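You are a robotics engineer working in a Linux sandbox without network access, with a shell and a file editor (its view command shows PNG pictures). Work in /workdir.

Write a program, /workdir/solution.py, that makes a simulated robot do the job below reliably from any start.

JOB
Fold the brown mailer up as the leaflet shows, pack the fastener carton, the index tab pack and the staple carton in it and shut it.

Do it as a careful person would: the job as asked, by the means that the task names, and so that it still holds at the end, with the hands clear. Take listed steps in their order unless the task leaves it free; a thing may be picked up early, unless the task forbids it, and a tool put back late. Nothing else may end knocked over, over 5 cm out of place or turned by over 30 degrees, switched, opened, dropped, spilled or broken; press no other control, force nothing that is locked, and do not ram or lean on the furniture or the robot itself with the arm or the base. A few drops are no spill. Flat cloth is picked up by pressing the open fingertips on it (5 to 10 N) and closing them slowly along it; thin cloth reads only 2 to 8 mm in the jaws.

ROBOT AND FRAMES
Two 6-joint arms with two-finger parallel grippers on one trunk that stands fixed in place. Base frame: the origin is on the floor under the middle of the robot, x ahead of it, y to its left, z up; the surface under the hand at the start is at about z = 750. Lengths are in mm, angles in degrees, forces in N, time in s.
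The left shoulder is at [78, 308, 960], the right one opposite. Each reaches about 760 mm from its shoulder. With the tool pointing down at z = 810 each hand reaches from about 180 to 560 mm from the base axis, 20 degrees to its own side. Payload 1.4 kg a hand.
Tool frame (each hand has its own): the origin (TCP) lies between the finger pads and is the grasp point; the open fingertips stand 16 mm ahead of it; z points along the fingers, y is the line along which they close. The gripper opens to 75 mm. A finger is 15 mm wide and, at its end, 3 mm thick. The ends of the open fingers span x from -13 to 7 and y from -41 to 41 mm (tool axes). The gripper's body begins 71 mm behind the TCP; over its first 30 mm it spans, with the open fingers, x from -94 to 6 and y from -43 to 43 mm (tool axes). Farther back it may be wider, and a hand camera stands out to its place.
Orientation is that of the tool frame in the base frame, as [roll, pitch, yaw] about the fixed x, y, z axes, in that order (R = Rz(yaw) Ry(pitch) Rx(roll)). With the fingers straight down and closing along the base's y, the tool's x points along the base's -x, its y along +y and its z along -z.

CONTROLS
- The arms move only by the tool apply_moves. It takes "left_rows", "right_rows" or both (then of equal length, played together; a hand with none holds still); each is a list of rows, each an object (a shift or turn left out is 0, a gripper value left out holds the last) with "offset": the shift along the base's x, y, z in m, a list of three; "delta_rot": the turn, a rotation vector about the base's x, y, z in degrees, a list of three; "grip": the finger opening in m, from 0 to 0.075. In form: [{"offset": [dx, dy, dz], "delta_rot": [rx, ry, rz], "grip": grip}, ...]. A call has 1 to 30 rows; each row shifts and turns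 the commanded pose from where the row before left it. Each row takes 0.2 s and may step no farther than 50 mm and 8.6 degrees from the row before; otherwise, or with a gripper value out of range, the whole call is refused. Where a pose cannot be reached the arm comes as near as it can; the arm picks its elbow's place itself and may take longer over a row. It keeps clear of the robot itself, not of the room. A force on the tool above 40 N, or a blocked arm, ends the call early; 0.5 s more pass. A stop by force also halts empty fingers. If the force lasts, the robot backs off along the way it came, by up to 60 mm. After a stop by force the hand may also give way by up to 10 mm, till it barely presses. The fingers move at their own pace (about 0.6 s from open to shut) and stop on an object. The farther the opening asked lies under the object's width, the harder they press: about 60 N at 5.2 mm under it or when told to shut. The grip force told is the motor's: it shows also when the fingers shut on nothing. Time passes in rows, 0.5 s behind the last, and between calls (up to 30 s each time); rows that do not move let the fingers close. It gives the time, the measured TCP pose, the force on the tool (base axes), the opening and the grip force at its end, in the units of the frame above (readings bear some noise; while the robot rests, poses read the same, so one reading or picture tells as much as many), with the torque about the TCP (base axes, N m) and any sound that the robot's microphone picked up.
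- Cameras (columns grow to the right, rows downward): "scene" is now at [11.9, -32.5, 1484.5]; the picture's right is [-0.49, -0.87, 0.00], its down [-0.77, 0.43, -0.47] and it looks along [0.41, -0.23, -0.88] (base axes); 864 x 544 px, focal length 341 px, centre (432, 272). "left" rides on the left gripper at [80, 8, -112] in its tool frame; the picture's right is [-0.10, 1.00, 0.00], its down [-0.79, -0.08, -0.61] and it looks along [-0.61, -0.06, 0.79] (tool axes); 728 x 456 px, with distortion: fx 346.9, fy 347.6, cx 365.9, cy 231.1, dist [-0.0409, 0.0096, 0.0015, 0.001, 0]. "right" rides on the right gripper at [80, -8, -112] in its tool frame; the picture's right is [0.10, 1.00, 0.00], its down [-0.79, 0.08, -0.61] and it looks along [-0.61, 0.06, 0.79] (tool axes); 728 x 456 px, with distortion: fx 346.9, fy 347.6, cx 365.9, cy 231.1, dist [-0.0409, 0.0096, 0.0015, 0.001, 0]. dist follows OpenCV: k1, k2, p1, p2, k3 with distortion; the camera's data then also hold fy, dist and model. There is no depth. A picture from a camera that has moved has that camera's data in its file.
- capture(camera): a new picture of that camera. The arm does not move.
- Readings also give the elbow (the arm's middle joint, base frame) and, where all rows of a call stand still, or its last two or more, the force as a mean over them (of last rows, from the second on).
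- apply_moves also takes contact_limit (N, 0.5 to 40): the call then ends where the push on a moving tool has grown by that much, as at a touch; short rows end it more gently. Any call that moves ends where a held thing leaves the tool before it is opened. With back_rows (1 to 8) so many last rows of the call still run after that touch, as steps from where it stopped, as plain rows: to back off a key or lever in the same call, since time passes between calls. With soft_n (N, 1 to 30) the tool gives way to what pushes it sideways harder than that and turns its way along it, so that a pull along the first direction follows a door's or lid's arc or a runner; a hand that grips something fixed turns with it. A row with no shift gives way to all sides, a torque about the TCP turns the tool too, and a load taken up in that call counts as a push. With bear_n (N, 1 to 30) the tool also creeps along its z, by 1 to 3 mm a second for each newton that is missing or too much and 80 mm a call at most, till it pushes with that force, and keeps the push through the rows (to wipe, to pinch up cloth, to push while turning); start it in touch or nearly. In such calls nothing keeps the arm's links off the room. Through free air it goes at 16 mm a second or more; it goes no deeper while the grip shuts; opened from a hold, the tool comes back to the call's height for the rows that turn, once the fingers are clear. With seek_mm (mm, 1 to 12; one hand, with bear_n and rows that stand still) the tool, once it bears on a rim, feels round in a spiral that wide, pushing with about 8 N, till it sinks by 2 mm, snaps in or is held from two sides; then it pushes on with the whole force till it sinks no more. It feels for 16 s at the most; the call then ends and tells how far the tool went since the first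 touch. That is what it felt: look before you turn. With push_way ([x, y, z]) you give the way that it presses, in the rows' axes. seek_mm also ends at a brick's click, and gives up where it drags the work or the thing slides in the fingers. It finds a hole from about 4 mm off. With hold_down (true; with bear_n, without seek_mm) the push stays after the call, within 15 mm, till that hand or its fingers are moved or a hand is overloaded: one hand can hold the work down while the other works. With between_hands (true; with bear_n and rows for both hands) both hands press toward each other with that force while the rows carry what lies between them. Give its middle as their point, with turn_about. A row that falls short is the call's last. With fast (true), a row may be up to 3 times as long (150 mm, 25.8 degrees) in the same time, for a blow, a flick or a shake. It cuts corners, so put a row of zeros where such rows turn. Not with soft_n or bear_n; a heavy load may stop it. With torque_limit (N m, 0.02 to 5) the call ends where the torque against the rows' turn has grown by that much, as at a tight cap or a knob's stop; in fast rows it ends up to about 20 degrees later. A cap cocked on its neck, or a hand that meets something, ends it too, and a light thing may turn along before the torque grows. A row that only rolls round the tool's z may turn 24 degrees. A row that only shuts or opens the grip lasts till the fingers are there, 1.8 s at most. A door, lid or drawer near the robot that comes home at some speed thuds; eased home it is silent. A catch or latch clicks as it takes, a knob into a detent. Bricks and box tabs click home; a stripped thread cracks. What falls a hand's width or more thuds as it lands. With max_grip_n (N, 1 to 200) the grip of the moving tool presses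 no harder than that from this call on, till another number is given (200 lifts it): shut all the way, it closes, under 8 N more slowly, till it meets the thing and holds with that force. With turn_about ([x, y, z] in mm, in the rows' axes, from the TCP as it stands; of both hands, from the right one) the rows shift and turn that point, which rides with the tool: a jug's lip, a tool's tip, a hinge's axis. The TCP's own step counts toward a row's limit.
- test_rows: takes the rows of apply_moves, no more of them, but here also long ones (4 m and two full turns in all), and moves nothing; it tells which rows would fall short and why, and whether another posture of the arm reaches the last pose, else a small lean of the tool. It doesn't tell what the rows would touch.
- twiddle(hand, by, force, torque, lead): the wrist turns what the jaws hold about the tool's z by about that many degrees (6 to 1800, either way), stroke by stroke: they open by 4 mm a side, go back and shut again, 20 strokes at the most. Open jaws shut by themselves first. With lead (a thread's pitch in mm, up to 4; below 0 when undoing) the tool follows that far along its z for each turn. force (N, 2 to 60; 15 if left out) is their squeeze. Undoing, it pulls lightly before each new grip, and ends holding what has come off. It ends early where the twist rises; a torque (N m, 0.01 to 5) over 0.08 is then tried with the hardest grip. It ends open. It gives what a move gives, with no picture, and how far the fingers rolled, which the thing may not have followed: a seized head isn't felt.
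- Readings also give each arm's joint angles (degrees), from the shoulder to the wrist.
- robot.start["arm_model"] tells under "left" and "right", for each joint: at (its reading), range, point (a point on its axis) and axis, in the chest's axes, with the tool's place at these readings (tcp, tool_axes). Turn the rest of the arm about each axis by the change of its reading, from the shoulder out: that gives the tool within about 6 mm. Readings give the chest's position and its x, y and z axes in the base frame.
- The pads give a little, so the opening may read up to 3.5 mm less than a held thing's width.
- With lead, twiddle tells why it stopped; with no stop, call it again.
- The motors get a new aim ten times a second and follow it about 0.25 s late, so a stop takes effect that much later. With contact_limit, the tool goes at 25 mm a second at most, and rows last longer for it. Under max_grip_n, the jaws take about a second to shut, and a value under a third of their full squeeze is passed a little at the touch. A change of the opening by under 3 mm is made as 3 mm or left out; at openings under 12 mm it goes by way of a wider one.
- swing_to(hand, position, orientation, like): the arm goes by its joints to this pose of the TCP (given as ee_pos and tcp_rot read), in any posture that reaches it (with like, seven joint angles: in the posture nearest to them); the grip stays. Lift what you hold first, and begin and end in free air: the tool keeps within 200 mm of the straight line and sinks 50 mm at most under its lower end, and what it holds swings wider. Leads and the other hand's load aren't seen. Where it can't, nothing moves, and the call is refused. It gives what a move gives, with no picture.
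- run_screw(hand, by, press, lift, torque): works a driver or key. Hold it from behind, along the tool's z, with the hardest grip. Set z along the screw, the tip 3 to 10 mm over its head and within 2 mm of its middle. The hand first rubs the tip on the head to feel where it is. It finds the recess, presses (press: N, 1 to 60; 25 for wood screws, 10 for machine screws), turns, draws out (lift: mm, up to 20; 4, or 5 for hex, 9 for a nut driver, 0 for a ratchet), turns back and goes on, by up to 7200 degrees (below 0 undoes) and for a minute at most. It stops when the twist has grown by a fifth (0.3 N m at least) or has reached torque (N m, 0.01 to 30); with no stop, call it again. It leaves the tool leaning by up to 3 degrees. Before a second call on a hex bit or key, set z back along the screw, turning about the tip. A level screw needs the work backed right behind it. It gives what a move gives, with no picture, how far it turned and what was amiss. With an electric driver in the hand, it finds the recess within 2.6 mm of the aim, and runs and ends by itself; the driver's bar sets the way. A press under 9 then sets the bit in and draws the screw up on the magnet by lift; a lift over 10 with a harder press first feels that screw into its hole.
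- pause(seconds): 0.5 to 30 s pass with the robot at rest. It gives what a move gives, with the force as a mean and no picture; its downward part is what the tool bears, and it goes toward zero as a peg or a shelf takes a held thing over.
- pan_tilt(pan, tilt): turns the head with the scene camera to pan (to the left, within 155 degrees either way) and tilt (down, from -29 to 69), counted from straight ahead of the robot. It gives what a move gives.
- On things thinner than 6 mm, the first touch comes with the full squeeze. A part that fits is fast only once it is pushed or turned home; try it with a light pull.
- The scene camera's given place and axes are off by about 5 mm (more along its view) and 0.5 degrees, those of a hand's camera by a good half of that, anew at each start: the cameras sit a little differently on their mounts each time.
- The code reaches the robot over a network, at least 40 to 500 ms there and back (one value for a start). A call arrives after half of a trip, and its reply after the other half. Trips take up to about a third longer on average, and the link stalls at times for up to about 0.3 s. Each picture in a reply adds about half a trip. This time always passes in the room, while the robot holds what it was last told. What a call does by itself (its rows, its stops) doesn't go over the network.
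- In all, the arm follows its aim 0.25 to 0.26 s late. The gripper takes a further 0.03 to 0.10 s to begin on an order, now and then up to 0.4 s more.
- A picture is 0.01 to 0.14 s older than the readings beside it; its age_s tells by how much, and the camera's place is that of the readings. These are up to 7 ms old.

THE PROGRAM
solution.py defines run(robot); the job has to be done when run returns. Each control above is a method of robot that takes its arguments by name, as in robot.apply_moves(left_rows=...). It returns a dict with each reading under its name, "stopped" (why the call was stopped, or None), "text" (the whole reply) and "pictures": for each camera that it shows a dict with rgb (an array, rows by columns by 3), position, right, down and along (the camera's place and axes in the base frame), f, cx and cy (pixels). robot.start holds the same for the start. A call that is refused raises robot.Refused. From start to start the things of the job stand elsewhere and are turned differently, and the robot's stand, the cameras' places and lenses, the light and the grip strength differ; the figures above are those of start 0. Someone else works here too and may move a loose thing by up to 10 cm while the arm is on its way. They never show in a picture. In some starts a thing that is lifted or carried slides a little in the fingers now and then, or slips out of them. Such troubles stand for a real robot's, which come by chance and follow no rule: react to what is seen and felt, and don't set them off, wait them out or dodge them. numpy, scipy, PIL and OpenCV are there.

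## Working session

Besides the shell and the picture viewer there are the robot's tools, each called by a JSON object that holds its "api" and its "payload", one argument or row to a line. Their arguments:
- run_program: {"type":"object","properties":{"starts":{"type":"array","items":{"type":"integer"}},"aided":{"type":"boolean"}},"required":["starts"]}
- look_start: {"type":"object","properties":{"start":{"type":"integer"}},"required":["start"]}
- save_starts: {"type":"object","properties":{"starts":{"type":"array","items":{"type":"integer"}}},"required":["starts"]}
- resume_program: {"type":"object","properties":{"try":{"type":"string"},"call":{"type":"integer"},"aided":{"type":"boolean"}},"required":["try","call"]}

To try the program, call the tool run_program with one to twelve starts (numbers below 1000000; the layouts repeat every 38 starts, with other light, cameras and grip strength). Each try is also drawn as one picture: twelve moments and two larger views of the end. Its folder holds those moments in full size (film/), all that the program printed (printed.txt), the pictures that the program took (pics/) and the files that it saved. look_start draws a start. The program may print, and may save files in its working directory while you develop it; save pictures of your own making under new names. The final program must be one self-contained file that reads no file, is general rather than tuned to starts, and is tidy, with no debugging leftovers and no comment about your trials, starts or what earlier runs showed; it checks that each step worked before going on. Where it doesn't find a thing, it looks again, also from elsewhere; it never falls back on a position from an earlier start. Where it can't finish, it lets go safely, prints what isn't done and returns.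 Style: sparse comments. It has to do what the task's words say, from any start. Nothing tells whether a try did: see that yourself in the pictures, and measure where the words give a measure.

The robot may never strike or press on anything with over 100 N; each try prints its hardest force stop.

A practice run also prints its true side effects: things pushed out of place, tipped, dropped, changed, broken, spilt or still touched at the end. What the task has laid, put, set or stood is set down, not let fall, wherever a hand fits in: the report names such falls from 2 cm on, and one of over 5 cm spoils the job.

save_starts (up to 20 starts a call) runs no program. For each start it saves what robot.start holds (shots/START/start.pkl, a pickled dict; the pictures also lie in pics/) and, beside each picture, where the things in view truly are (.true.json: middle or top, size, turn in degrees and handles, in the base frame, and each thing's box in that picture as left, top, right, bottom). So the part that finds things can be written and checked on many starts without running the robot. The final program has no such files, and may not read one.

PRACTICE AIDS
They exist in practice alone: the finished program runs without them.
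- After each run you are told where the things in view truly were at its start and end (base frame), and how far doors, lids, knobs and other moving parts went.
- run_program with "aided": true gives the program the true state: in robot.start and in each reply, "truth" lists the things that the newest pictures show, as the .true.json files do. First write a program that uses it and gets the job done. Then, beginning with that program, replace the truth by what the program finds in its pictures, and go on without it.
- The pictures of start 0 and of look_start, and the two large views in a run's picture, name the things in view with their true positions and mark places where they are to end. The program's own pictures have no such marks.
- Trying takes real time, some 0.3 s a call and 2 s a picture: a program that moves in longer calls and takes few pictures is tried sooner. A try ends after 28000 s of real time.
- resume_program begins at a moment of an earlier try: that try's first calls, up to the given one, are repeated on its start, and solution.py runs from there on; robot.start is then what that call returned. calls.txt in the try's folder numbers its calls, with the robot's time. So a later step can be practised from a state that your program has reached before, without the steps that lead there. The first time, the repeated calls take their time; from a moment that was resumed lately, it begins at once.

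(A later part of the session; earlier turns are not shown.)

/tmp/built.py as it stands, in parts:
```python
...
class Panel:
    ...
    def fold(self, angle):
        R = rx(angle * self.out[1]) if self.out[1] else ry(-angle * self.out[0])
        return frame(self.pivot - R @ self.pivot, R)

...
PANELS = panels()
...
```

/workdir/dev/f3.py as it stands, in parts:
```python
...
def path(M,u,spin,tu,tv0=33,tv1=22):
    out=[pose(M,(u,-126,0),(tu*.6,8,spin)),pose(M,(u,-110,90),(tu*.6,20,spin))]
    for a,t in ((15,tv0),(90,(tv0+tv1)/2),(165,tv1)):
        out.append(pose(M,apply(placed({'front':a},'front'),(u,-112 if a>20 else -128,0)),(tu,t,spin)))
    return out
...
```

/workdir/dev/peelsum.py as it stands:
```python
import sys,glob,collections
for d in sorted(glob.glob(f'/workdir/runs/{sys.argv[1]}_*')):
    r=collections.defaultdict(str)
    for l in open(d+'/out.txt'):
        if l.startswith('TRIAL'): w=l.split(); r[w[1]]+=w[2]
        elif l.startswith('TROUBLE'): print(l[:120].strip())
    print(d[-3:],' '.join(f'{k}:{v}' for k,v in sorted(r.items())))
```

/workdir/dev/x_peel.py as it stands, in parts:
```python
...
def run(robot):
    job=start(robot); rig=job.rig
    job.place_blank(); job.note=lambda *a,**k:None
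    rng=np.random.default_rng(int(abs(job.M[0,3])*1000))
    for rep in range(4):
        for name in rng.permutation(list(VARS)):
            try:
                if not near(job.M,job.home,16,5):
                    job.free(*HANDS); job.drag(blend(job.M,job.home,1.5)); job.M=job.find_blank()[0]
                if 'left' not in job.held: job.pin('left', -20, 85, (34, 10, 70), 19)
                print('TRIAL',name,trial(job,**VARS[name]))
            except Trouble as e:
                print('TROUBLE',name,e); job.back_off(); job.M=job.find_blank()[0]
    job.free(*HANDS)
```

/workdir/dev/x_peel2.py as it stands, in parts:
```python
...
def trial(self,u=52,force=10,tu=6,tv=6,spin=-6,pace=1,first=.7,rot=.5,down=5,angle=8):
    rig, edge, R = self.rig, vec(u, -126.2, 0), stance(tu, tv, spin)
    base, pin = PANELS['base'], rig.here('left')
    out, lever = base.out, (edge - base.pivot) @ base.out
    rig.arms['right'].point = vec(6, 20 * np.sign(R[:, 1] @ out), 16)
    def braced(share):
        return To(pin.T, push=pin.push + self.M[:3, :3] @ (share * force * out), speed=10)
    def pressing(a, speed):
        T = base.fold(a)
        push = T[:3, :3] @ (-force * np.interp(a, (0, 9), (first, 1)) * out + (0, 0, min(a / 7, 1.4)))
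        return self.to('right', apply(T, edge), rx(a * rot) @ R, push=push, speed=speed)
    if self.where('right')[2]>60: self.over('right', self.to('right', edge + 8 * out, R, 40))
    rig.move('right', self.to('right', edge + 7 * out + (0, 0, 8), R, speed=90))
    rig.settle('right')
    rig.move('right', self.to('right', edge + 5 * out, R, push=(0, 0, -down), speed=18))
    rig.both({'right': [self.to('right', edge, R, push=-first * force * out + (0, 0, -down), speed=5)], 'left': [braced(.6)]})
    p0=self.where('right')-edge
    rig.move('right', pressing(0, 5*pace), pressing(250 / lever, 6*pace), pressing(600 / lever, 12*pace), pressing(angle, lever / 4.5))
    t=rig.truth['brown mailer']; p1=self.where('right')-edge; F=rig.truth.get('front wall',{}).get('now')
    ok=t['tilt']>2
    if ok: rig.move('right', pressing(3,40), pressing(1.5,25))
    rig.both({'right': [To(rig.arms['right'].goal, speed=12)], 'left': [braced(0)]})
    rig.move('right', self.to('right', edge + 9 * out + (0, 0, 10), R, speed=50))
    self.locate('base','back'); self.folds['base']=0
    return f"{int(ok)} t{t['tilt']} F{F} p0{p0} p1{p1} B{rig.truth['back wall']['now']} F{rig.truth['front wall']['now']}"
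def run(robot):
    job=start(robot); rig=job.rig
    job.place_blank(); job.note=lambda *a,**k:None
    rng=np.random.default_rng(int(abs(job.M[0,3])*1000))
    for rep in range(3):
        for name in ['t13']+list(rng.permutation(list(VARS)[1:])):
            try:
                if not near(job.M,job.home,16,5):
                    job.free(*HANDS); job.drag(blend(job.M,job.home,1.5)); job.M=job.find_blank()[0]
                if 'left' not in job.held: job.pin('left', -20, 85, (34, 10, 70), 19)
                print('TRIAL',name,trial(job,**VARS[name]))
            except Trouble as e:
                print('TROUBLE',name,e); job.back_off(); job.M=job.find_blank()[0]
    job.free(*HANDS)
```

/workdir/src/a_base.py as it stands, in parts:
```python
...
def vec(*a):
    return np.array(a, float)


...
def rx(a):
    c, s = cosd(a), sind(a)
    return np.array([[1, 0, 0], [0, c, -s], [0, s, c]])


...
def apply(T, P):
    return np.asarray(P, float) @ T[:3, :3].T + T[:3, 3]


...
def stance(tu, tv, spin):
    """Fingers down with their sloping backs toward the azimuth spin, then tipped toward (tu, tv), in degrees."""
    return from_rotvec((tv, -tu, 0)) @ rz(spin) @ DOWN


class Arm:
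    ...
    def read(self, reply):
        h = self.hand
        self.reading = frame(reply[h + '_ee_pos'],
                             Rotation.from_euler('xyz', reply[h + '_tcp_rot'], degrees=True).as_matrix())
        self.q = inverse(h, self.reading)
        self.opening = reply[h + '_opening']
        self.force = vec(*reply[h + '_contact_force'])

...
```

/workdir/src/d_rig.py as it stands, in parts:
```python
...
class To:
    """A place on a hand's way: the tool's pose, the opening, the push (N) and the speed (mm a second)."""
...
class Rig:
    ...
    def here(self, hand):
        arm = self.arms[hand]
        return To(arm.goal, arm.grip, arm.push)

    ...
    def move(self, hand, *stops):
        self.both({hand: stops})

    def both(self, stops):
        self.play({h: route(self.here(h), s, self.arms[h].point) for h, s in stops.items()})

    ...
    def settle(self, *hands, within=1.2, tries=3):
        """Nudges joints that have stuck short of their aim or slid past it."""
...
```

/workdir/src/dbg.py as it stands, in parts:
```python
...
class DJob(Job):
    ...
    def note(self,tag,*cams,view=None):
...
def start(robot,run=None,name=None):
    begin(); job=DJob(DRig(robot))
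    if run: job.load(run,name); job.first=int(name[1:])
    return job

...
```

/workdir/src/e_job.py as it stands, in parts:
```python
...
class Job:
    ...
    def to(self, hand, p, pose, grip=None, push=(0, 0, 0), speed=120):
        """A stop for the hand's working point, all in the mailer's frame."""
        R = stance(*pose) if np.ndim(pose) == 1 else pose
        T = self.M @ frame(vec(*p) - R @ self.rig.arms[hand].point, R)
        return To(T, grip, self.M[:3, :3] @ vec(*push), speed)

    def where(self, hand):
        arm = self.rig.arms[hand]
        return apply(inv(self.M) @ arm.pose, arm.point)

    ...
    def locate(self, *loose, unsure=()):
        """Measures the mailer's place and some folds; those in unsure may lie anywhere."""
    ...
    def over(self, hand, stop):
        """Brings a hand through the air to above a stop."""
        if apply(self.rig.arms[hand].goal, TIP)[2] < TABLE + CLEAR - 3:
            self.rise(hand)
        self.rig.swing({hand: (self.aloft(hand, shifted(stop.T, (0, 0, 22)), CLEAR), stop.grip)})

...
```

```bash
cd /workdir && cp old/solution_074.py solution.py && python3 dev/peelsum.py 078; for r in runs/078_*; do echo "== $r"; grep TRIAL $r/out.txt | head -4 | cut -c7-110; done
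```

```text
119 cf:111 corner:111 f7:111 fast:111 full:111 old:111 rot:111 t13:111 t4:111
120 cf:111 corner:111 f7:111 fast:111 full:111 old:111 rot:111 t13:111 t4:111
TROUBLE t13 stopped in row 4 (left hand): the arm was blocked (hand on something outside); the commanded pose is now the
121 cf:111 corner:111 f7:111 fast:111 full:111 old:111 rot:111 t13:11 t4:111
124 cf:111 corner:111 f7:111 fast:111 full:111 old:111 rot:111 t13:011 t4:111
125 cf:111 corner:111 f7:111 fast:111 full:111 old:111 rot:111 t13:111 t4:111
t90 cf:111 corner:111 f7:111 fast:111 full:111 old:111 rot:111 t13:111 t4:111
== runs/078_start119
t13 1 t6 F2.9 p0[ 0.1 -0.5 -0.6] p1[ 1.7  4.6 23.5] B0.0 F1.3
cf 1 t5 F2.1 p0[-2.1  0.2 -0.4] p1[-0.1  3.8 19.4] B0.0 F1.2
fast 1 t7 F3.2 p0[-0.1  0.4 -1.1] p1[ 0.3  4.6 25. ] B0.0 F1.2
f7 1 t7 F3.1 p0[ 1.3 -0.4 -0.9] p1[ 1.1  3.6 25.4] B0.0 F1.2
== runs/078_start120
t13 1 t6 F3.2 p0[ 0.7 -0.6  0. ] p1[ 2.4  4.7 24.7] B0.0 F1.3
t4 1 t7 F3.3 p0[-1.6 -0.4 -0.6] p1[ 2.7  6.9 26.7] B0.0 F1.2
old 1 t8 F3.7 p0[-1.4 -0.1 -0.4] p1[-0.   6.1 28. ] B-0.0 F1.2
full 1 t8 F3.7 p0[ 0.4  1.  -0.1] p1[ 5.   8.2 27.6] B-0.0 F1.2
== runs/078_start121
t13 1 t7 F3.4 p0[-1.3  0.6 -0.3] p1[-1.   4.6 25.7] B0.0 F1.3
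t4 1 t7 F3.2 p0[-2.   0.7 -0.7] p1[-1.   5.9 25.6] B0.0 F1.2
corner 1 t7 F3.5 p0[ 0.3  1.3 -0.2] p1[ 2.1  6.5 27.3] B0.0 F1.2
f7 1 t8 F3.3 p0[-1.   0.3 -0.7] p1[-1.7  4.6 26.5] B0.0 F1.2
== runs/078_start124
t13 0 t0 F0.9 p0[-3.5 -5.4  0.8] p1[18.8 44.3 46.2] B0.0 F0.9
t4 1 t7 F3.0 p0[0.3 2.  0.5] p1[ 1.3  7.3 26.4] B0.0 F1.3
old 1 t7 F3.3 p0[-1.1  2.   0.7] p1[-0.1  7.5 27.7] B0.0 F1.2
f7 1 t7 F3.0 p0[-2.4 -6.1  0.4] p1[-2.6  5.2 26.3] B0.0 F1.3
== runs/078_start125
t13 1 t6 F3.3 p0[ 1.  -1.3 -0.3] p1[ 2.1  3.9 25.6] B0.0 F1.3
full 1 t7 F3.5 p0[-2.3  0.1 -0.5] p1[ 1.1  6.  26.5] B0.0 F1.2
corner 1 t7 F3.1 p0[-1.4 -0.8  0. ] p1[-0.5  4.1 24.8] B0.0 F1.2
fast 1 t7 F3.6 p0[-2.6 -0.9 -0.5] p1[-2.6  4.1 27. ] B0.0 F1.2
== runs/078_start90
t13 1 t6 F3.2 p0[0.4 2.1 1.7] p1[ 2.8  8.9 27.3] B0.0 F1.3
old 1 t7 F3.0 p0[1.  2.3 1.2] p1[ 1.4  7.7 26.1] B0.0 F1.3
corner 1 t7 F3.1 p0[-2.   2.3  1.3] p1[ 0.   8.6 26.6] B0.0 F1.3
cf 1 t5 F2.0 p0[-0.4  2.4  1.2] p1[-1.6  5.9 19.6] B0.0 F1.3
```

```bash
cd /workdir && cat > solution.py <<'E'
import sys; sys.path.insert(0,'/workdir/src')
from dbg import *
def trial(self,upto,u=52,force=10,tu=6,tv=13,spin=-6,rot=1/3):
    rig, edge, R = self.rig, vec(u, -126.2, 0), stance(tu, tv, spin)
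    base, pin = PANELS['base'], rig.here('left')
    out, lever = base.out, (edge - base.pivot) @ base.out
    rig.arms['right'].point = vec(6, 20 * np.sign(R[:, 1] @ out), 16)
    def braced(share):
        return To(pin.T, push=pin.push + self.M[:3, :3] @ (share * force * out), speed=10)
    def pressing(a, speed):
        T = base.fold(a)
        push = T[:3, :3] @ (-force * np.interp(a, (0, 9), (.7, 1)) * out + (0, 0, min(a / 7, 1.4)))
        return self.to('right', apply(T, edge), rx(a * rot) @ R, push=push, speed=speed)
    if self.where('right')[2]>60: self.over('right', self.to('right', edge + 8 * out, R, 40))
    rig.move('right', self.to('right', edge + 7 * out + (0, 0, 8), R, speed=90))
    rig.settle('right')
    rig.move('right', self.to('right', edge + 5 * out, R, push=(0, 0, -5), speed=18))
    rig.both({'right': [self.to('right', edge, R, push=-.7 * force * out + (0, 0, -5), speed=5)], 'left': [braced(.6)]})
    self.note('loaded')
    def tell(a):
        t=rig.truth; print(a,t['brown mailer']['tilt'],t['brown mailer']['centre'],'B',t['back wall']['now'],'F',t['front wall']['now'],'R',self.where('right')-apply(base.fold(a),edge),'L',self.where('left'))
    A=np.linspace(600 / lever, 40, 7)[1:]
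    rig.move('right', pressing(0, 5), pressing(250 / lever, 6), pressing(600 / lever, 12),*[pressing(a, lever / 4.5) for a in A[:1]])
    tell(A[0])
    for a in np.arange(11,upto,1.5):
        rig.move('right',pressing(a,lever/4.5)); tell(a)
        if rig.truth['brown mailer']['tilt']<2: break
    rig.both({'right': [To(rig.arms['right'].goal, speed=12)], 'left': [braced(0)]})
    rig.move('right', self.to('right', edge + 9 * out + (0, 0, 10), rx(10)@R, speed=50))
    self.locate('base','back'); self.folds['base']=0
def run(robot):
    job=start(robot,'077_start120','s1'); job.pin('left', -20, 85, (34, 10, 70), 19)
    trial(job,30)
    if job.folds['back']<3: trial(job,30,tv=6,rot=.5)
E
```

```text
(no output)
```

{"api": "resume_program", "payload": {
  "try": "077_start120",
  "call": 78,
  "aided": true
}}

```text
start 120: the program ran to its end; ended at 254 s after 41 calls; force stops 0; side effects: mailer back is still touched; picture: runs/079_start120/film.png
truly, at the start (base frame, mm): brown mailer middle [433.0, -245.0, 751.0], turned -97.0 degrees; fastener carton middle [390.0, 190.0, 766.0], turned -93.0 degrees; brown mailer inside top [436.0, -246.0, 753.0], turned -97.0 degrees; index tab pack middle [475.0, 190.0, 766.0], turned -90.0 degrees; staple carton middle [560.0, 190.0, 766.0], turned -87.0 degrees; brown mailer left front ear middle [356.0, -120.0, 751.0], turned to -0.0 degrees (shut 90.0, open 0.0); brown mailer front wall middle [341.0, -234.0, 751.0], turned to 0.0 degrees (shut 90.0, open 0.0); brown mailer left outer wall middle [448.0, -118.0, 751.0], turned to -0.0 degrees (shut 90.0, open 0.0); brown mailer left wall top middle [452.0, -80.0, 751.0], turned to 0.0 degrees (shut 90.0, open 0.0); brown mailer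 left inner wall middle [456.0, -43.0, 751.0], turned to 0.0 degrees (shut 90.0, open 0.0); brown mailer right front ear middle [329.0, -349.0, 751.0], turned to -0.0 degrees (shut 90.0, open 0.0); brown mailer left back ear middle [536.0, -141.0, 751.0], turned to 0.0 degrees (shut 90.0, open 0.0); brown mailer back wall middle [524.0, -256.0, 751.0], turned to -0.0 degrees (shut 90.0, open 0.0); brown mailer right outer wall middle [417.0, -372.0, 751.0], turned to -0.0 degrees (shut 90.0, open 0.0); brown mailer right wall top middle [413.0, -410.0, 751.0], turned to 0.0 degrees (shut 90.0, open 0.0); brown mailer right back ear middle [509.0, -370.0, 751.0], turned to 0.0 degrees (shut 90.0, open 0.0)
truly, at the end (base frame, mm): brown mailer middle [397.0, -228.0, 755.0], turned -51.0 degrees; fastener carton middle [390.0, 190.0, 766.0], turned -93.0 degrees; brown mailer inside top [400.0, -226.0, 757.0], turned -51.0 degrees; index tab pack middle [475.0, 190.0, 766.0], turned -90.0 degrees; brown mailer back wall middle [468.0, -170.0, 751.0], turned to 4.0 degrees (shut 90.0, open 0.0); brown mailer front wall middle [326.0, -286.0, 762.0], turned to 0.1 degrees (shut 90.0, open 0.0); brown mailer right front ear middle [400.0, -375.0, 762.0], turned to 0.3 degrees (shut 90.0, open 0.0); brown mailer left back ear middle [393.0, -82.0, 752.0], turned to 0.1 degrees (shut 90.0, open 0.0); brown mailer lid middle [538.0, -113.0, 752.0], turned to 0.0 degrees (shut 90.0, open 0.0); brown mailer left lid wing middle [469.0, -29.0, 752.0], turned to 0.1 degrees (shut 90.0, open 0.0); brown mailer left outer wall middle [315.0, -129.0, 756.0], turned to 0.8 degrees (shut 90.0, open 0.0); brown mailer right back ear middle [540.0, -260.0, 752.0], turned to 0.0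 degrees (shut 90.0, open 0.0); brown mailer right outer wall middle [478.0, -327.0, 756.0], turned to 0.7 degrees (shut 90.0, open 0.0); brown mailer left wall top middle [291.0, -100.0, 756.0], turned to -0.0 degrees (shut 90.0, open 0.0); brown mailer right lid wing middle [606.0, -196.0, 752.0], turned to 0.0 degrees (shut 90.0, open 0.0); brown mailer right wall top middle [502.0, -356.0, 756.0], turned to -0.1 degrees (shut 90.0, open 0.0)
truly, parts that move: brown mailer left front ear turns from 90 (shut) to 0 (open) degrees: -0 at the start, -0 to -0 on the way, 0 at the end; brown mailer front wall turns from 90 (shut) to 0 (open) degrees: 0 at the start, -0.2 to 9.1 on the way, 0.1 at the end; brown mailer left outer wall turns from 90 (shut) to 0 (open) degrees: -0 at the start, -0 to 3.9 on the way, 0.8 at the end; brown mailer left wall top turns from 90 (shut) to 0 (open) degrees: 0 at the start, 0 to 0 on the way, -0 at the end; brown mailer left inner wall turns from 90 (shut) to 0 (open) degrees: 0 at the start, 0 to 0 on the way, -0 at the end; brown mailer right front ear turns from 90 (shut) to 0 (open) degrees: -0 at the start, -0 to 0.3 on the way, 0.3 at the end; brown mailer left back ear turns from 90 (shut) to 0 (open) degrees: 0 at the start, 0 to 0.1 on the way, 0.1 at the end; brown mailer back wall turns from 90 (shut) to 0 (open) degrees: -0 at the start, -0 to 25.3 on the way, 4 at the end
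```

```bash
cd /workdir && cp solution.py dev/x_peel3.py; cp old/solution_074.py solution.py; cut -c1-170 $(ls -dt runs/*/ | head -1)out.txt
```

```text
   !! 80 FORCE left 27 [-5.3  5.6 25.6] pin:257
#80 196s pinned left: M=392,-226,752 -53 t0   L[-27.4  82.2  -5.9]o0
   !! 81 FORCE left 26 [-4.2  5.7 25. ] over:251
   !! 82 FORCE left 26 [-5.2  5.7 24.7]
   !! 83 FORCE left 26 [-4.7  5.5 24.5]
   !! 84 FORCE left 25 [-5.3  5.4 24.2]
   !! 85 FORCE left 26 [-5.1  5.3 24.7]
#87 209s loaded: M=392,-226,752 -53 t0   L[-28.9  75.3  -6.3]o0 R[  51.  -126.9   -0.2]o40
9.388495735801126 7 [393.0, -227.0, 759.0] B 7.2 F 3.9 R [ 0.4  2.8 -1.5] L [-28.7  75.8  -6.2]
11.0 9 [394.0, -226.0, 760.0] B 8.5 F 4.8 R [ 0.8  3.  -1.2] L [-28.7  75.9  -6.2]
12.5 10 [394.0, -226.0, 761.0] B 9.9 F 5.6 R [ 1.2  3.5 -0.7] L [-28.6  76.1  -6.2]
14.0 11 [395.0, -226.0, 763.0] B 11.1 F 6.5 R [ 1.7  3.8 -0.5] L [-28.5  76.2  -6.2]
15.5 12 [395.0, -226.0, 764.0] B 12.1 F 7.1 R [ 2.   3.7 -1.7] L [-28.5  76.2  -6.2]
17.0 0 [394.0, -227.0, 752.0] B 0.1 F -0.2 R [ 8.2 26.4 10.4] L [-28.5  76.   -6.2]
#96 222s located [ 394.2 -233. ] -53.1 base=0.3 back=0.6 0.81: M=394,-227,752 -52 t0   L[-28.2  82.6  -6.8]o0 R[  48.8 -138.6    9. ]o40
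#102 231s loaded: M=394,-227,752 -52 t0   L[-29.6  75.8  -6.4]o0 R[  52.5 -126.2   -0.5]o40
9.388495735801126 8 [396.0, -228.0, 759.0] B 8.0 F 4.3 R [2.5 4.4 0.9] L [-29.   76.2  -6.4]
11.0 9 [396.0, -227.0, 760.0] B 8.7 F 4.9 R [ 2.6  3.9 -1. ] L [-29.   76.2  -6.4]
12.5 10 [397.0, -227.0, 761.0] B 9.7 F 5.5 R [ 2.7  3.8 -2.1] L [-28.9  76.3  -6.4]
14.0 11 [397.0, -227.0, 763.0] B 11.3 F 6.6 R [ 3.3  4.6 -0.4] L [-28.9  76.3  -6.4]
15.5 12 [397.0, -227.0, 764.0] B 12.3 F 7.3 R [ 3.4  4.7 -0.9] L [-28.9  76.3  -6.4]
17.0 14 [398.0, -227.0, 765.0] B 13.9 F 8.4 R [3.6 5.  0.2] L [-28.8  76.4  -6.4]
18.5 15 [398.0, -227.0, 766.0] B 14.7 F 8.9 R [ 3.7  4.9 -0.8] L [-28.8  76.4  -6.4]
20.0 16 [398.0, -227.0, 768.0] B 16.2 F 9.1 R [ 3.8  4.8 -0.7] L [-28.7  76.5  -6.3]
21.5 18 [399.0, -226.0, 769.0] B 18.0 F 9.1 R [4.  5.2 0.4] L [-28.7  76.5  -6.3]
23.0 20 [399.0, -226.0, 771.0] B 20.1 F 9.1 R [3.9 6.  2. ] L [-28.7  76.6  -6.3]
24.5 21 [400.0, -226.0, 772.0] B 20.7 F 9.1 R [ 4.   4.9 -0.8] L [-28.7  76.6  -6.4]
26.0 22 [400.0, -226.0, 773.0] B 22.0 F 9.1 R [ 4.   4.7 -1. ] L [-28.7  76.6  -6.4]
27.5 24 [401.0, -225.0, 774.0] B 23.5 F 9.1 R [ 4.1  4.8 -1.2] L [-28.7  76.6  -6.5]
29.0 25 [401.0, -225.0, 776.0] B 25.3 F 9.1 R [ 4.1  5.  -0.3] L [-28.7  76.6  -6.5]
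#119 253s located [ 397. -234.] -51.9 base=4.2 back=4.4 0.77: M=397,-228,755 -51 t4 B=4.0  L[-28.3  82.3  -7.1]o0 R[  50.2 -136.2    9.9]o40
```

```bash
cd /workdir && python3 - <<'E'
s=open('dev/x_peel2.py').read()
a=s.index('VARS='); b=s.index('\n',a)
s=s[:a]+"VARS={'t13':dict(tv=13,rot=1/3),'old':{},'r0':dict(rot=0),'r-':dict(rot=-.6),'f7':dict(force=7.5),'f7r0':dict(force=7.5,rot=0),'corner':dict(tu=13,spin=-13),'flat':dict(tu=2,spin=0,rot=0)}"+s[b:]
s=s.replace('angle=8','angle=19').replace("ok=t['tilt']>2","ok=t['tilt']>9").replace('pressing(3,40), pressing(1.5,25)','pressing(9,40), pressing(4,40), pressing(1.5,25)')
s=s.replace("pressing(angle, lever / 4.5))","pressing(9.4, lever / 4.5), pressing(14, lever / 4.5), pressing(angle, lever / 4.5))")
s=s.replace("for rep in range(3)","for rep in range(4)")
open('dev/x_peel4.py','w').write(s)
E
grep -n "angle" dev/x_peel4.py | cut -c1-200; cp dev/x_peel4.py solution.py
```

```text
5:def trial(self,u=52,force=10,tu=6,tv=6,spin=-6,pace=1,first=.7,rot=.5,down=5,angle=19):
22:    rig.move('right', pressing(0, 5*pace), pressing(250 / lever, 6*pace), pressing(600 / lever, 12*pace), pressing(9.4, lever / 4.5), pressing(14, lever / 4.5), pressing(angle, lever / 4.5))
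```

{"api": "run_program", "payload": {
  "starts": [120,121,124,119,90],
  "aided": true
}}

```text
start 120: the program ran to its end; ended at 885 s after 439 calls; force stops 0; side effects: none; picture: runs/080_start120/film.png
truly, at the start (base frame, mm): brown mailer middle [433.0, -245.0, 751.0], turned -97.0 degrees; fastener carton middle [390.0, 190.0, 766.0], turned -93.0 degrees; brown mailer inside top [436.0, -246.0, 753.0], turned -97.0 degrees; index tab pack middle [475.0, 190.0, 766.0], turned -90.0 degrees; staple carton middle [560.0, 190.0, 766.0], turned -87.0 degrees; brown mailer left front ear middle [356.0, -120.0, 751.0], turned to -0.0 degrees (shut 90.0, open 0.0); brown mailer front wall middle [341.0, -234.0, 751.0], turned to 0.0 degrees (shut 90.0, open 0.0); brown mailer left outer wall middle [448.0, -118.0, 751.0], turned to -0.0 degrees (shut 90.0, open 0.0); brown mailer left wall top middle [452.0, -80.0, 751.0], turned to 0.0 degrees (shut 90.0, open 0.0); brown mailer left inner wall middle [456.0, -43.0, 751.0], turned to 0.0 degrees (shut 90.0, open 0.0); brown mailer right front ear middle [329.0, -349.0, 751.0], turned to -0.0 degrees (shut 90.0, open 0.0); brown mailer left back ear middle [536.0, -141.0, 751.0], turned to 0.0 degrees (shut 90.0, open 0.0); brown mailer back wall middle [524.0, -256.0, 751.0], turned to -0.0 degrees (shut 90.0, open 0.0); brown mailer right outer wall middle [417.0, -372.0, 751.0], turned to -0.0 degrees (shut 90.0, open 0.0); brown mailer right wall top middle [413.0, -410.0, 751.0], turned to 0.0 degrees (shut 90.0, open 0.0); brown mailer right back ear middle [509.0, -370.0, 751.0], turned to 0.0 degrees (shut 90.0, open 0.0)
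truly, at the end (base frame, mm): brown mailer middle [356.0, -315.0, 756.0], turned -48.0 degrees; fastener carton middle [390.0, 190.0, 766.0], turned -93.0 degrees; brown mailer inside top [360.0, -312.0, 757.0], turned -48.0 degrees; index tab pack middle [475.0, 190.0, 766.0], turned -90.0 degrees; staple carton middle [560.0, 190.0, 766.0], turned -87.0 degrees; brown mailer front wall middle [290.0, -374.0, 774.0], turned to 18.1 degrees (shut 90.0, open 0.0); brown mailer right front ear middle [368.0, -459.0, 773.0], turned to 0.1 degrees (shut 90.0, open 0.0); brown mailer left front ear middle [214.0, -287.0, 773.0], turned to 0.1 degrees (shut 90.0, open 0.0); brown mailer right outer wall middle [442.0, -410.0, 756.0], turned to 0.2 degrees (shut 90.0, open 0.0); brown mailer right wall top middle [467.0, -439.0, 756.0], turned to 0.0 degrees (shut 90.0, open 0.0); brown mailer left outer wall middle [271.0, -219.0, 756.0], turned to 0.1 degrees (shut 90.0, open 0.0); brown mailer right inner wall middle [491.0, -466.0, 756.0], turned to 0.2 degrees (shut 90.0, open 0.0); brown mailer left wall top middle [246.0, -191.0, 756.0], turned to -0.1 degrees (shut 90.0, open 0.0); brown mailer back wall middle [425.0, -253.0, 752.0], turned to 4.7 degrees (shut 90.0, open 0.0); brown mailer right back ear middle [501.0, -341.0, 752.0], turned to 0.2 degrees (shut 90.0, open 0.0); brown mailer left inner wall middle [222.0, -163.0, 756.0], turned to -0.1 degrees (shut 90.0, open 0.0)
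truly, parts that move: brown mailer left front ear turns from 90 (shut) to 0 (open) degrees: -0 at the start, -0.2 to 0.1 on the way, 0.1 at the end; brown mailer front wall turns from 90 (shut) to 0 (open) degrees: 0 at the start, -0.7 to 53.4 on the way, 18.1 at the end; brown mailer left outer wall turns from 90 (shut) to 0 (open) degrees: -0 at the start, -0 to 3.8 on the way, 0.1 at the end; brown mailer left wall top turns from 90 (shut) to 0 (open) degrees: 0 at the start, -0.1 to 0 on the way, -0.1 at the end; brown mailer left inner wall turns from 90 (shut) to 0 (open) degrees: 0 at the start, -0.1 to 0 on the way, -0.1 at the end; brown mailer right front ear turns from 90 (shut) to 0 (open) degrees: -0 at the start, -0.1 to 0.2 on the way, 0.1 at the end; brown mailer left back ear turns from 90 (shut) to 0 (open) degrees: 0 at the start, -0.1 to 0.4 on the way, 0.4 at the end; brown mailer back wall turns from 90 (shut) to 0 (open) degrees: -0 at the start, -0 to 26.3 on the way, 4.7 at the end

start 121: the program ran to its end; ended at 1330 s after 563 calls; force stops 1, the hardest at 40 N; side effects: none; picture: runs/080_start121/film.png
truly, at the start (base frame, mm): brown mailer middle [325.0, -214.0, 751.0], turned -99.0 degrees; fastener carton middle [340.0, 140.0, 766.0], turned -93.0 degrees; brown mailer inside top [329.0, -215.0, 753.0], turned -99.0 degrees; index tab pack middle [425.0, 140.0, 766.0], turned -90.0 degrees; staple carton middle [510.0, 140.0, 766.0], turned -87.0 degrees; brown mailer back wall middle [416.0, -229.0, 751.0], turned to -0.0 degrees (shut 90.0, open 0.0); brown mailer left outer wall middle [346.0, -88.0, 751.0], turned to -0.0 degrees (shut 90.0, open 0.0); brown mailer left back ear middle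 [433.0, -115.0, 751.0], turned to 0.0 degrees (shut 90.0, open 0.0); brown mailer front wall middle [235.0, -200.0, 751.0], turned to 0.0 degrees (shut 90.0, open 0.0); brown mailer left wall top middle [352.0, -51.0, 751.0], turned to 0.0 degrees (shut 90.0, open 0.0); brown mailer left front ear middle [254.0, -86.0, 751.0], turned to -0.0 degrees (shut 90.0, open 0.0); brown mailer left inner wall middle [358.0, -14.0, 751.0], turned to 0.0 degrees (shut 90.0, open 0.0); brown mailer right outer wall middle [305.0, -341.0, 751.0], turned to -0.0 degrees (shut 90.0, open 0.0); brown mailer lid middle [505.0, -244.0, 751.0], turned to -0.0 degrees (shut 90.0, open 0.0); brown mailer right back ear middle [396.0, -343.0, 751.0], turned to 0.0 degrees (shut 90.0, open 0.0); brown mailer left lid wing middle [523.0, -137.0, 751.0], turned to 0.0 degrees (shut 90.0, open 0.0)
truly, at the end (base frame, mm): brown mailer middle [381.0, -219.0, 755.0], turned -51.0 degrees; fastener carton middle [340.0, 140.0, 766.0], turned -93.0 degrees; brown mailer inside top [384.0, -216.0, 756.0], turned -51.0 degrees; index tab pack middle [425.0, 140.0, 766.0], turned -90.0 degrees; staple carton middle [510.0, 140.0, 766.0], turned -87.0 degrees; brown mailer right front ear middle [385.0, -365.0, 767.0], turned to -0.0 degrees (shut 90.0, open 0.0); brown mailer front wall middle [311.0, -276.0, 767.0], turned to 12.9 degrees (shut 90.0, open 0.0); brown mailer right outer wall middle [462.0, -318.0, 755.0], turned to 0.6 degrees (shut 90.0, open 0.0); brown mailer left front ear middle [238.0, -186.0, 767.0], turned to -0.0 degrees (shut 90.0, open 0.0); brown mailer right wall top middle [486.0, -347.0, 755.0], turned to -0.1 degrees (shut 90.0, open 0.0); brown mailer right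 inner wall middle [510.0, -376.0, 756.0], turned to 0.0 degrees (shut 90.0, open 0.0); brown mailer left outer wall middle [299.0, -120.0, 755.0], turned to 0.7 degrees (shut 90.0, open 0.0); brown mailer right back ear middle [524.0, -251.0, 752.0], turned to 0.0 degrees (shut 90.0, open 0.0); cleaning drawer middle [363.0, -650.0, 637.0], slid to 0.0 (shut 0.0, open 270.0); brown mailer back wall middle [452.0, -161.0, 752.0], turned to 3.2 degrees (shut 90.0, open 0.0); brown mailer left wall top middle [275.0, -91.0, 756.0], turned to -0.1 degrees (shut 90.0, open 0.0)
truly, parts that move: brown mailer back wall turns from 90 (shut) to 0 (open) degrees: -0 at the start, -0 to 28.7 on the way, 3.2 at the end; brown mailer left outer wall turns from 90 (shut) to 0 (open) degrees: -0 at the start, -0 to 3.9 on the way, 0.7 at the end; brown mailer left back ear turns from 90 (shut) to 0 (open) degrees: 0 at the start, -0.1 to 0.3 on the way, 0.3 at the end; brown mailer front wall turns from 90 (shut) to 0 (open) degrees: 0 at the start, -0.5 to 32.3 on the way, 12.9 at the end; brown mailer left wall top turns from 90 (shut) to 0 (open) degrees: 0 at the start, -0.1 to 0 on the way, -0.1 at the end; brown mailer left front ear turns from 90 (shut) to 0 (open) degrees: -0 at the start, -0 to -0 on the way, -0 at the end; brown mailer left inner wall turns from 90 (shut) to 0 (open) degrees: 0 at the start, -0.1 to 0 on the way, -0.1 at the end; brown mailer right outer wall turns from 90 (shut) to 0 (open) degrees: -0 at the start, -0 to 3.7 on the way, 0.6 at the end

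start 124: the program ran to its end; ended at 709 s after 405 calls; force stops 0; side effects: none; picture: runs/080_start124/film.png
truly, at the start (base frame, mm): brown mailer middle [385.0, -183.0, 751.0], turned -72.0 degrees; fastener carton middle [339.0, 251.0, 766.0], turned -95.0 degrees; brown mailer inside top [388.0, -182.0, 753.0], turned -72.0 degrees; index tab pack middle [424.0, 249.0, 766.0], turned -91.0 degrees; staple carton middle [509.0, 247.0, 766.0], turned -88.0 degrees; brown mailer left front ear middle [263.0, -101.0, 751.0], turned to -0.0 degrees (shut 90.0, open 0.0); brown mailer left outer wall middle [345.0, -62.0, 751.0], turned to -0.0 degrees (shut 90.0, open 0.0); brown mailer left wall top middle [333.0, -26.0, 751.0], turned to 0.0 degrees (shut 90.0, open 0.0); brown mailer left inner wall middle [322.0, 10.0, 751.0], turned to 0.0 degrees (shut 90.0, open 0.0); brown mailer front wall middle [297.0, -212.0, 751.0], turned to 0.0 degrees (shut 90.0, open 0.0); brown mailer left back ear middle [435.0, -45.0, 751.0], turned to 0.0 degrees (shut 90.0, open 0.0); goods board middle [424.0, 249.0, 754.0], turned -91.0 degrees; brown mailer back wall middle [472.0, -155.0, 751.0], turned to -0.0 degrees (shut 90.0, open 0.0); brown mailer left lid wing middle [525.0, -25.0, 751.0], turned to 0.0 degrees (shut 90.0, open 0.0); brown mailer right front ear middle [334.0, -321.0, 751.0], turned to -0.0 degrees (shut 90.0, open 0.0); brown mailer right outer wall middle [424.0, -305.0, 751.0], turned to -0.0 degrees (shut 90.0, open 0.0)
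truly, at the end (base frame, mm): brown mailer middle [402.0, -243.0, 755.0], turned -51.0 degrees; fastener carton middle [339.0, 251.0, 766.0], turned -95.0 degrees; brown mailer inside top [406.0, -241.0, 756.0], turned -51.0 degrees; index tab pack middle [424.0, 249.0, 766.0], turned -91.0 degrees; staple carton middle [509.0, 247.0, 766.0], turned -88.0 degrees; brown mailer right front ear middle [406.0, -390.0, 766.0], turned to -0.0 degrees (shut 90.0, open 0.0); brown mailer front wall middle [332.0, -301.0, 766.0], turned to 11.0 degrees (shut 90.0, open 0.0); brown mailer left front ear middle [260.0, -211.0, 766.0], turned to -0.0 degrees (shut 90.0, open 0.0); goods board middle [424.0, 249.0, 754.0], turned -91.0 degrees; brown mailer right outer wall middle [484.0, -342.0, 755.0], turned to 0.6 degrees (shut 90.0, open 0.0); brown mailer right wall top middle [508.0, -372.0, 755.0], turned to -0.1 degrees (shut 90.0, open 0.0); brown mailer right inner wall middle [531.0, -400.0, 756.0], turned to 0.1 degrees (shut 90.0, open 0.0); cleaning drawer middle [364.0, -550.0, 637.0], slid to 0.0 (shut 0.0, open 270.0); brown mailer left outer wall middle [321.0, -144.0, 755.0], turned to 0.6 degrees (shut 90.0, open 0.0); stationery drawer middle [364.0, 250.0, 637.0], slid to 0.0 (shut 0.0, open 270.0); brown mailer left wall top middle [297.0, -115.0, 755.0], turned to -0.0 degrees (shut 90.0, open 0.0)
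truly, parts that move: brown mailer left front ear turns from 90 (shut) to 0 (open) degrees: -0 at the start, -0.1 to -0 on the way, -0 at the end; brown mailer left outer wall turns from 90 (shut) to 0 (open) degrees: -0 at the start, -0 to 3.8 on the way, 0.6 at the end; brown mailer left wall top turns from 90 (shut) to 0 (open) degrees: 0 at the start, 0 to 0 on the way, -0 at the end; brown mailer left inner wall turns from 90 (shut) to 0 (open) degrees: 0 at the start, 0 to 0 on the way, -0 at the end; brown mailer front wall turns from 90 (shut) to 0 (open) degrees: 0 at the start, -0.5 to 30.4 on the way, 11 at the end; brown mailer left back ear turns from 90 (shut) to 0 (open) degrees: 0 at the start, 0 to 0.2 on the way, 0.2 at the end; brown mailer back wall turns from 90 (shut) to 0 (open) degrees: -0 at the start, -0 to 26.4 on the way, 3.3 at the end; brown mailer left lid wing turns from 90 (shut) to 0 (open) degrees: 0 at the start, 0 to 0.1 on the way, 0.1 at the end

start 119: the program ran to its end; ended at 779 s after 456 calls; force stops 0; side effects: none; picture: runs/080_start119/film.png
truly, at the start (base frame, mm): brown mailer middle [432.0, -125.0, 751.0], turned -87.0 degrees; fastener carton middle [340.0, 290.0, 766.0], turned -93.0 degrees; brown mailer inside top [436.0, -124.0, 753.0], turned -87.0 degrees; index tab pack middle [425.0, 290.0, 766.0], turned -90.0 degrees; staple carton middle [510.0, 290.0, 766.0], turned -87.0 degrees; brown mailer left front ear middle [335.0, -14.0, 751.0], turned to -0.0 degrees (shut 90.0, open 0.0); brown mailer front wall middle [341.0, -130.0, 751.0], turned to 0.0 degrees (shut 90.0, open 0.0); brown mailer left outer wall middle [425.0, 3.0, 751.0], turned to -0.0 degrees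 (shut 90.0, open 0.0); brown mailer left wall top middle [423.0, 41.0, 751.0], turned to 0.0 degrees (shut 90.0, open 0.0); brown mailer right front ear middle [348.0, -245.0, 751.0], turned to -0.0 degrees (shut 90.0, open 0.0); brown mailer left inner wall middle [421.0, 78.0, 751.0], turned to 0.0 degrees (shut 90.0, open 0.0); brown mailer right outer wall middle [440.0, -252.0, 751.0], turned to -0.0 degrees (shut 90.0, open 0.0); brown mailer left back ear middle [516.0, -4.0, 751.0], turned to 0.0 degrees (shut 90.0, open 0.0); brown mailer back wall middle [524.0, -119.0, 751.0], turned to -0.0 degrees (shut 90.0, open 0.0); brown mailer right wall top middle [442.0, -290.0, 751.0], turned to 0.0 degrees (shut 90.0, open 0.0); goods board middle [425.0, 290.0, 754.0], turned -90.0 degrees
truly, at the end (base frame, mm): brown mailer middle [397.0, -239.0, 755.0], turned -52.0 degrees; fastener carton middle [340.0, 290.0, 766.0], turned -93.0 degrees; brown mailer inside top [400.0, -236.0, 756.0], turned -52.0 degrees; index tab pack middle [425.0, 290.0, 766.0], turned -90.0 degrees; staple carton middle [510.0, 290.0, 766.0], turned -87.0 degrees; brown mailer right front ear middle [398.0, -385.0, 767.0], turned to -0.1 degrees (shut 90.0, open 0.0); brown mailer front wall middle [326.0, -294.0, 768.0], turned to 12.9 degrees (shut 90.0, open 0.0); goods board middle [425.0, 290.0, 754.0], turned -90.0 degrees; brown mailer left front ear middle [256.0, -203.0, 767.0], turned to -0.1 degrees (shut 90.0, open 0.0); brown mailer right outer wall middle [476.0, -340.0, 755.0], turned to 0.7 degrees (shut 90.0, open 0.0); brown mailer right wall top middle [499.0, -369.0, 756.0], turned to -0.1 degrees (shut 90.0, open 0.0); brown mailer right inner wall middle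 [522.0, -399.0, 756.0], turned to 0.0 degrees (shut 90.0, open 0.0); cleaning drawer middle [363.0, -500.0, 637.0], slid to 0.0 (shut 0.0, open 270.0); stationery drawer middle [364.0, 300.0, 637.0], slid to 0.0 (shut 0.0, open 270.0); brown mailer left outer wall middle [318.0, -138.0, 755.0], turned to 0.7 degrees (shut 90.0, open 0.0); brown mailer right back ear middle [540.0, -274.0, 752.0], turned to 0.1 degrees (shut 90.0, open 0.0)
truly, parts that move: brown mailer left front ear turns from 90 (shut) to 0 (open) degrees: -0 at the start, -0.1 to -0 on the way, -0.1 at the end; brown mailer front wall turns from 90 (shut) to 0 (open) degrees: 0 at the start, -0.6 to 33.5 on the way, 12.9 at the end; brown mailer left outer wall turns from 90 (shut) to 0 (open) degrees: -0 at the start, -0 to 3.8 on the way, 0.7 at the end; brown mailer left wall top turns from 90 (shut) to 0 (open) degrees: 0 at the start, 0 to 0 on the way, -0 at the end; brown mailer right front ear turns from 90 (shut) to 0 (open) degrees: -0 at the start, -0.1 to -0 on the way, -0.1 at the end; brown mailer left inner wall turns from 90 (shut) to 0 (open) degrees: 0 at the start, 0 to 0 on the way, -0 at the end; brown mailer right outer wall turns from 90 (shut) to 0 (open) degrees: -0 at the start, -0 to 3.6 on the way, 0.7 at the end; brown mailer left back ear turns from 90 (shut) to 0 (open) degrees: 0 at the start, 0 to 0.2 on the way, 0.2 at the end

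start 90: the program ran to its end; ended at 838 s after 462 calls; force stops 0; side effects: none; picture: runs/080_start90/film.png
truly, at the start (base frame, mm): brown mailer middle [411.0, -272.0, 751.0], turned -90.0 degrees; fastener carton middle [340.0, 90.0, 766.0], turned -93.0 degrees; brown mailer inside top [415.0, -272.0, 753.0], turned -90.0 degrees; index tab pack middle [425.0, 90.0, 766.0], turned -90.0 degrees; staple carton middle [510.0, 90.0, 766.0], turned -87.0 degrees; brown mailer front wall middle [320.0, -272.0, 751.0], turned to 0.0 degrees (shut 90.0, open 0.0); goods board middle [425.0, 90.0, 754.0], turned -90.0 degrees; brown mailer left front ear middle [321.0, -157.0, 751.0], turned to -0.0 degrees (shut 90.0, open 0.0); brown mailer left outer wall middle [411.0, -144.0, 751.0], turned to -0.0 degrees (shut 90.0, open 0.0); brown mailer right front ear middle [321.0, -388.0, 751.0], turned to -0.0 degrees (shut 90.0, open 0.0); brown mailer back wall middle [503.0, -272.0, 751.0], turned to -0.0 degrees (shut 90.0, open 0.0); brown mailer right outer wall middle [411.0, -400.0, 751.0], turned to -0.0 degrees (shut 90.0, open 0.0); brown mailer left wall top middle [411.0, -106.0, 751.0], turned to 0.0 degrees (shut 90.0, open 0.0); brown mailer left back ear middle [502.0, -157.0, 751.0], turned to 0.0 degrees (shut 90.0, open 0.0); brown mailer left inner wall middle [411.0, -69.0, 751.0], turned to 0.0 degrees (shut 90.0, open 0.0); brown mailer right wall top middle [411.0, -438.0, 751.0], turned to 0.0 degrees (shut 90.0, open 0.0)
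truly, at the end (base frame, mm): brown mailer middle [399.0, -233.0, 754.0], turned -53.0 degrees; fastener carton middle [340.0, 90.0, 766.0], turned -93.0 degrees; brown mailer inside top [402.0, -231.0, 756.0], turned -53.0 degrees; index tab pack middle [425.0, 90.0, 766.0], turned -90.0 degrees; staple carton middle [510.0, 90.0, 766.0], turned -87.0 degrees; brown mailer right front ear middle [398.0, -379.0, 766.0], turned to -0.0 degrees (shut 90.0, open 0.0); brown mailer front wall middle [327.0, -288.0, 766.0], turned to 12.4 degrees (shut 90.0, open 0.0); brown mailer left front ear middle [258.0, -196.0, 766.0], turned to -0.0 degrees (shut 90.0, open 0.0); brown mailer right outer wall middle [477.0, -335.0, 755.0], turned to 0.6 degrees (shut 90.0, open 0.0); brown mailer right wall top middle [500.0, -365.0, 755.0], turned to -0.1 degrees (shut 90.0, open 0.0); brown mailer right inner wall middle [523.0, -395.0, 755.0], turned to 0.0 degrees (shut 90.0, open 0.0); brown mailer left outer wall middle [321.0, -132.0, 755.0], turned to 0.6 degrees (shut 90.0, open 0.0); brown mailer right back ear middle [541.0, -270.0, 752.0], turned to 0.1 degrees (shut 90.0, open 0.0); brown mailer back wall middle [472.0, -177.0, 752.0], turned to 3.4 degrees (shut 90.0, open 0.0); brown mailer left wall top middle [298.0, -102.0, 755.0], turned to 0.1 degrees (shut 90.0, open 0.0); cleaning drawer middle [363.0, -700.0, 637.0], slid to 0.0 (shut 0.0, open 270.0)
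truly, parts that move: brown mailer front wall turns from 90 (shut) to 0 (open) degrees: 0 at the start, -0.1 to 34.9 on the way, 12.4 at the end; brown mailer left front ear turns from 90 (shut) to 0 (open) degrees: -0 at the start, -0 to -0 on the way, -0 at the end; brown mailer left outer wall turns from 90 (shut) to 0 (open) degrees: -0 at the start, -0 to 4 on the way, 0.6 at the end; brown mailer right front ear turns from 90 (shut) to 0 (open) degrees: -0 at the start, -0 to -0 on the way, -0 at the end; brown mailer back wall turns from 90 (shut) to 0 (open) degrees: -0 at the start, -0 to 26 on the way, 3.4 at the end; brown mailer right outer wall turns from 90 (shut) to 0 (open) degrees: -0 at the start, -0 to 3.8 on the way, 0.6 at the end; brown mailer left wall top turns from 90 (shut) to 0 (open) degrees: 0 at the start, 0 to 0.1 on the way, 0.1 at the end; brown mailer left back ear turns from 90 (shut) to 0 (open) degrees: 0 at the start, -0.1 to 0.2 on the way, 0.1 at the end
```

```bash
cd /workdir && cp old/solution_074.py solution.py; python3 dev/peelsum.py 080; for r in runs/080_start12[01]; do echo "== $r"; grep TRIAL $r/out.txt | head -10 | cut -c7-110; done
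```

```text
119 corner:1111 f7:1111 f7r0:1111 flat:1111 old:1111 r-:1100 r0:1111 t13:0111
120 corner:1111 f7:1111 f7r0:1111 flat:1101 old:1111 r-:1011 r0:1111 t13:0111
TROUBLE f7 stopped in row 16 (left hand): the force on the tool passed its limit at 40 N (the readings are from after th
TROUBLE flat stopped in row 6 (left hand): the arm was blocked (hand on something outside); the commanded pose is now th
TROUBLE r- stopped in row 16 (left hand): the arm was blocked (hand on something outside); the commanded pose is now the
TROUBLE r0 stopped in row 16 (left hand): the arm was blocked (hand on something outside); the commanded pose is now the
TROUBLE f7r0 stopped in row 16 (left hand): the arm was blocked (hand on something outside); the commanded pose is now t
TROUBLE t13 stopped in row 16 (left hand): the arm was blocked (hand on something outside); the commanded pose is now th
TROUBLE corner stopped in row 16 (left hand): the arm was blocked (hand on something outside); the commanded pose is now
TROUBLE old stopped in row 4 (left hand): the arm was blocked; the commanded pose is now the measured one
TROUBLE flat stopped in row 16 (left hand): the arm was blocked (hand on something outside); the commanded pose is now t
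TROUBLE r0 stopped in row 16 (left hand): the arm was blocked (hand on something outside); the commanded pose is now the
TROUBLE f7 stopped in row 16 (left hand): the arm was blocked (hand on something outside); the commanded pose is now the
TROUBLE r- stopped in row 16 (left hand): the arm was blocked (hand on something outside); the commanded pose is now the
TROUBLE r0 stopped in row 4 (left hand): the arm was blocked; the commanded pose is now the measured one
TROUBLE old stopped in row 4 (left hand): the arm was blocked (hand on something outside); the commanded pose is now the
TROUBLE flat stopped in row 4 (left hand): the arm was blocked (hand on something outside); the commanded pose is now th
TROUBLE r- stopped in row 16 (left hand): the arm was blocked (hand on something outside); the commanded pose is now the
TROUBLE f7 stopped in row 16 (left hand): the arm was blocked (hand on something outside); the commanded pose is now the
TROUBLE corner stopped in row 4 (left hand): the arm was blocked (hand on something outside); the commanded pose is now
TROUBLE r- stopped in row 5 (left hand): the arm was blocked (hand on something outside); the commanded pose is now the
TROUBLE r0 stopped in row 16 (left hand): the arm was blocked (hand on something outside); the commanded pose is now the
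TROUBLE corner stopped in row 4 (left hand): the arm was blocked; the commanded pose is now the measured one
TROUBLE f7 stopped in row 4 (left hand): the arm was blocked (hand on something outside); the commanded pose is now the
121 corner:1 f7r0:111 flat:1 old:11 t13:011
124 corner:1111 f7:1111 f7r0:1111 flat:1111 old:1111 r-:1111 r0:1111 t13:0111
t90 corner:1111 f7:1111 f7r0:1111 flat:1100 old:1111 r-:1100 r0:1111 t13:0111
== runs/080_start120
t13 0 t0 F-0.7 p0[-0.4 -0.6 -0.2] p1[13.4 43.9 75.4] B0.2 F-0.7
f7r0 1 t15 F7.7 p0[-1.3 -0.9 -0.7] p1[-0.1 10.3 56.3] B0.2 F-0.5
r- 1 t15 F9.1 p0[-1.8 -0.3 -0.5] p1[ 2.4 14.3 58.6] B0.9 F1.3
flat 1 t16 F8.7 p0[ 2.1 -0.  -0.7] p1[ 3.7 12.7 57.9] B2.0 F1.3
corner 1 t22 F8.0 p0[-2.7  0.1 -0. ] p1[ 3.1 25.7 63.7] B4.2 F10.2
r0 1 t23 F21.6 p0[-0.9 -0.2 -0.4] p1[ 5.7 33.9 64.5] B6.3 F19.5
f7 1 t23 F20.0 p0[ 2.  -0.7 -0.6] p1[ 7.5 35.4 67.2] B4.5 F21.4
old 1 t26 F22.5 p0[-1.3  0.9 -0.3] p1[ 4.6 48.  69.6] B5.4 F21.2
t13 1 t26 F20.6 p0[ 1.9  3.  -0.1] p1[11.1 49.  70.9] B3.6 F13.0
f7 1 t20 F20.4 p0[-0.1 -1.7 -0.7] p1[ 2.7 30.1 63.9] B2.8 F12.9
== runs/080_start121
t13 0 t0 F-0.5 p0[ 2.9  0.5 -0.4] p1[15.4 43.9 76. ] B0.2 F-0.5
old 1 t17 F8.1 p0[-0.7  0.9 -0.6] p1[ 0.9 15.6 64.8] B1.5 F0.6
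corner 1 t29 F7.2 p0[-1.8  1.5  0. ] p1[ 3.4 38.1 74.2] B3.4 F11.0
f7r0 1 t14 F23.0 p0[ 2.3 -1.5 -0.7] p1[ 5.  17.2 59.2] B6.1 F22.6
t13 1 t28 F19.3 p0[ 3.   5.1 -0.1] p1[14.8 51.4 75.1] B4.5 F12.0
f7r0 1 t20 F26.3 p0[ 0.7 -0.  -0.7] p1[12.4 31.4 64. ] B5.2 F17.1
t13 1 t26 F22.1 p0[ 3.2  5.7 -0.1] p1[13.1 49.2 74.7] B3.4 F14.1
flat 1 t14 F31.6 p0[ 1.5  0.2 -1. ] p1[ 4.5 26.5 61.6] B12.5 F25.4
old 1 t25 F24.6 p0[-0.8 -1.6 -0.7] p1[ 8.5 47.5 69. ] B3.3 F13.5
f7r0 1 t14 F25.9 p0[-2.1 -0.8 -0.7] p1[ 3.9 21.7 58.6] B3.0 F13.2
```

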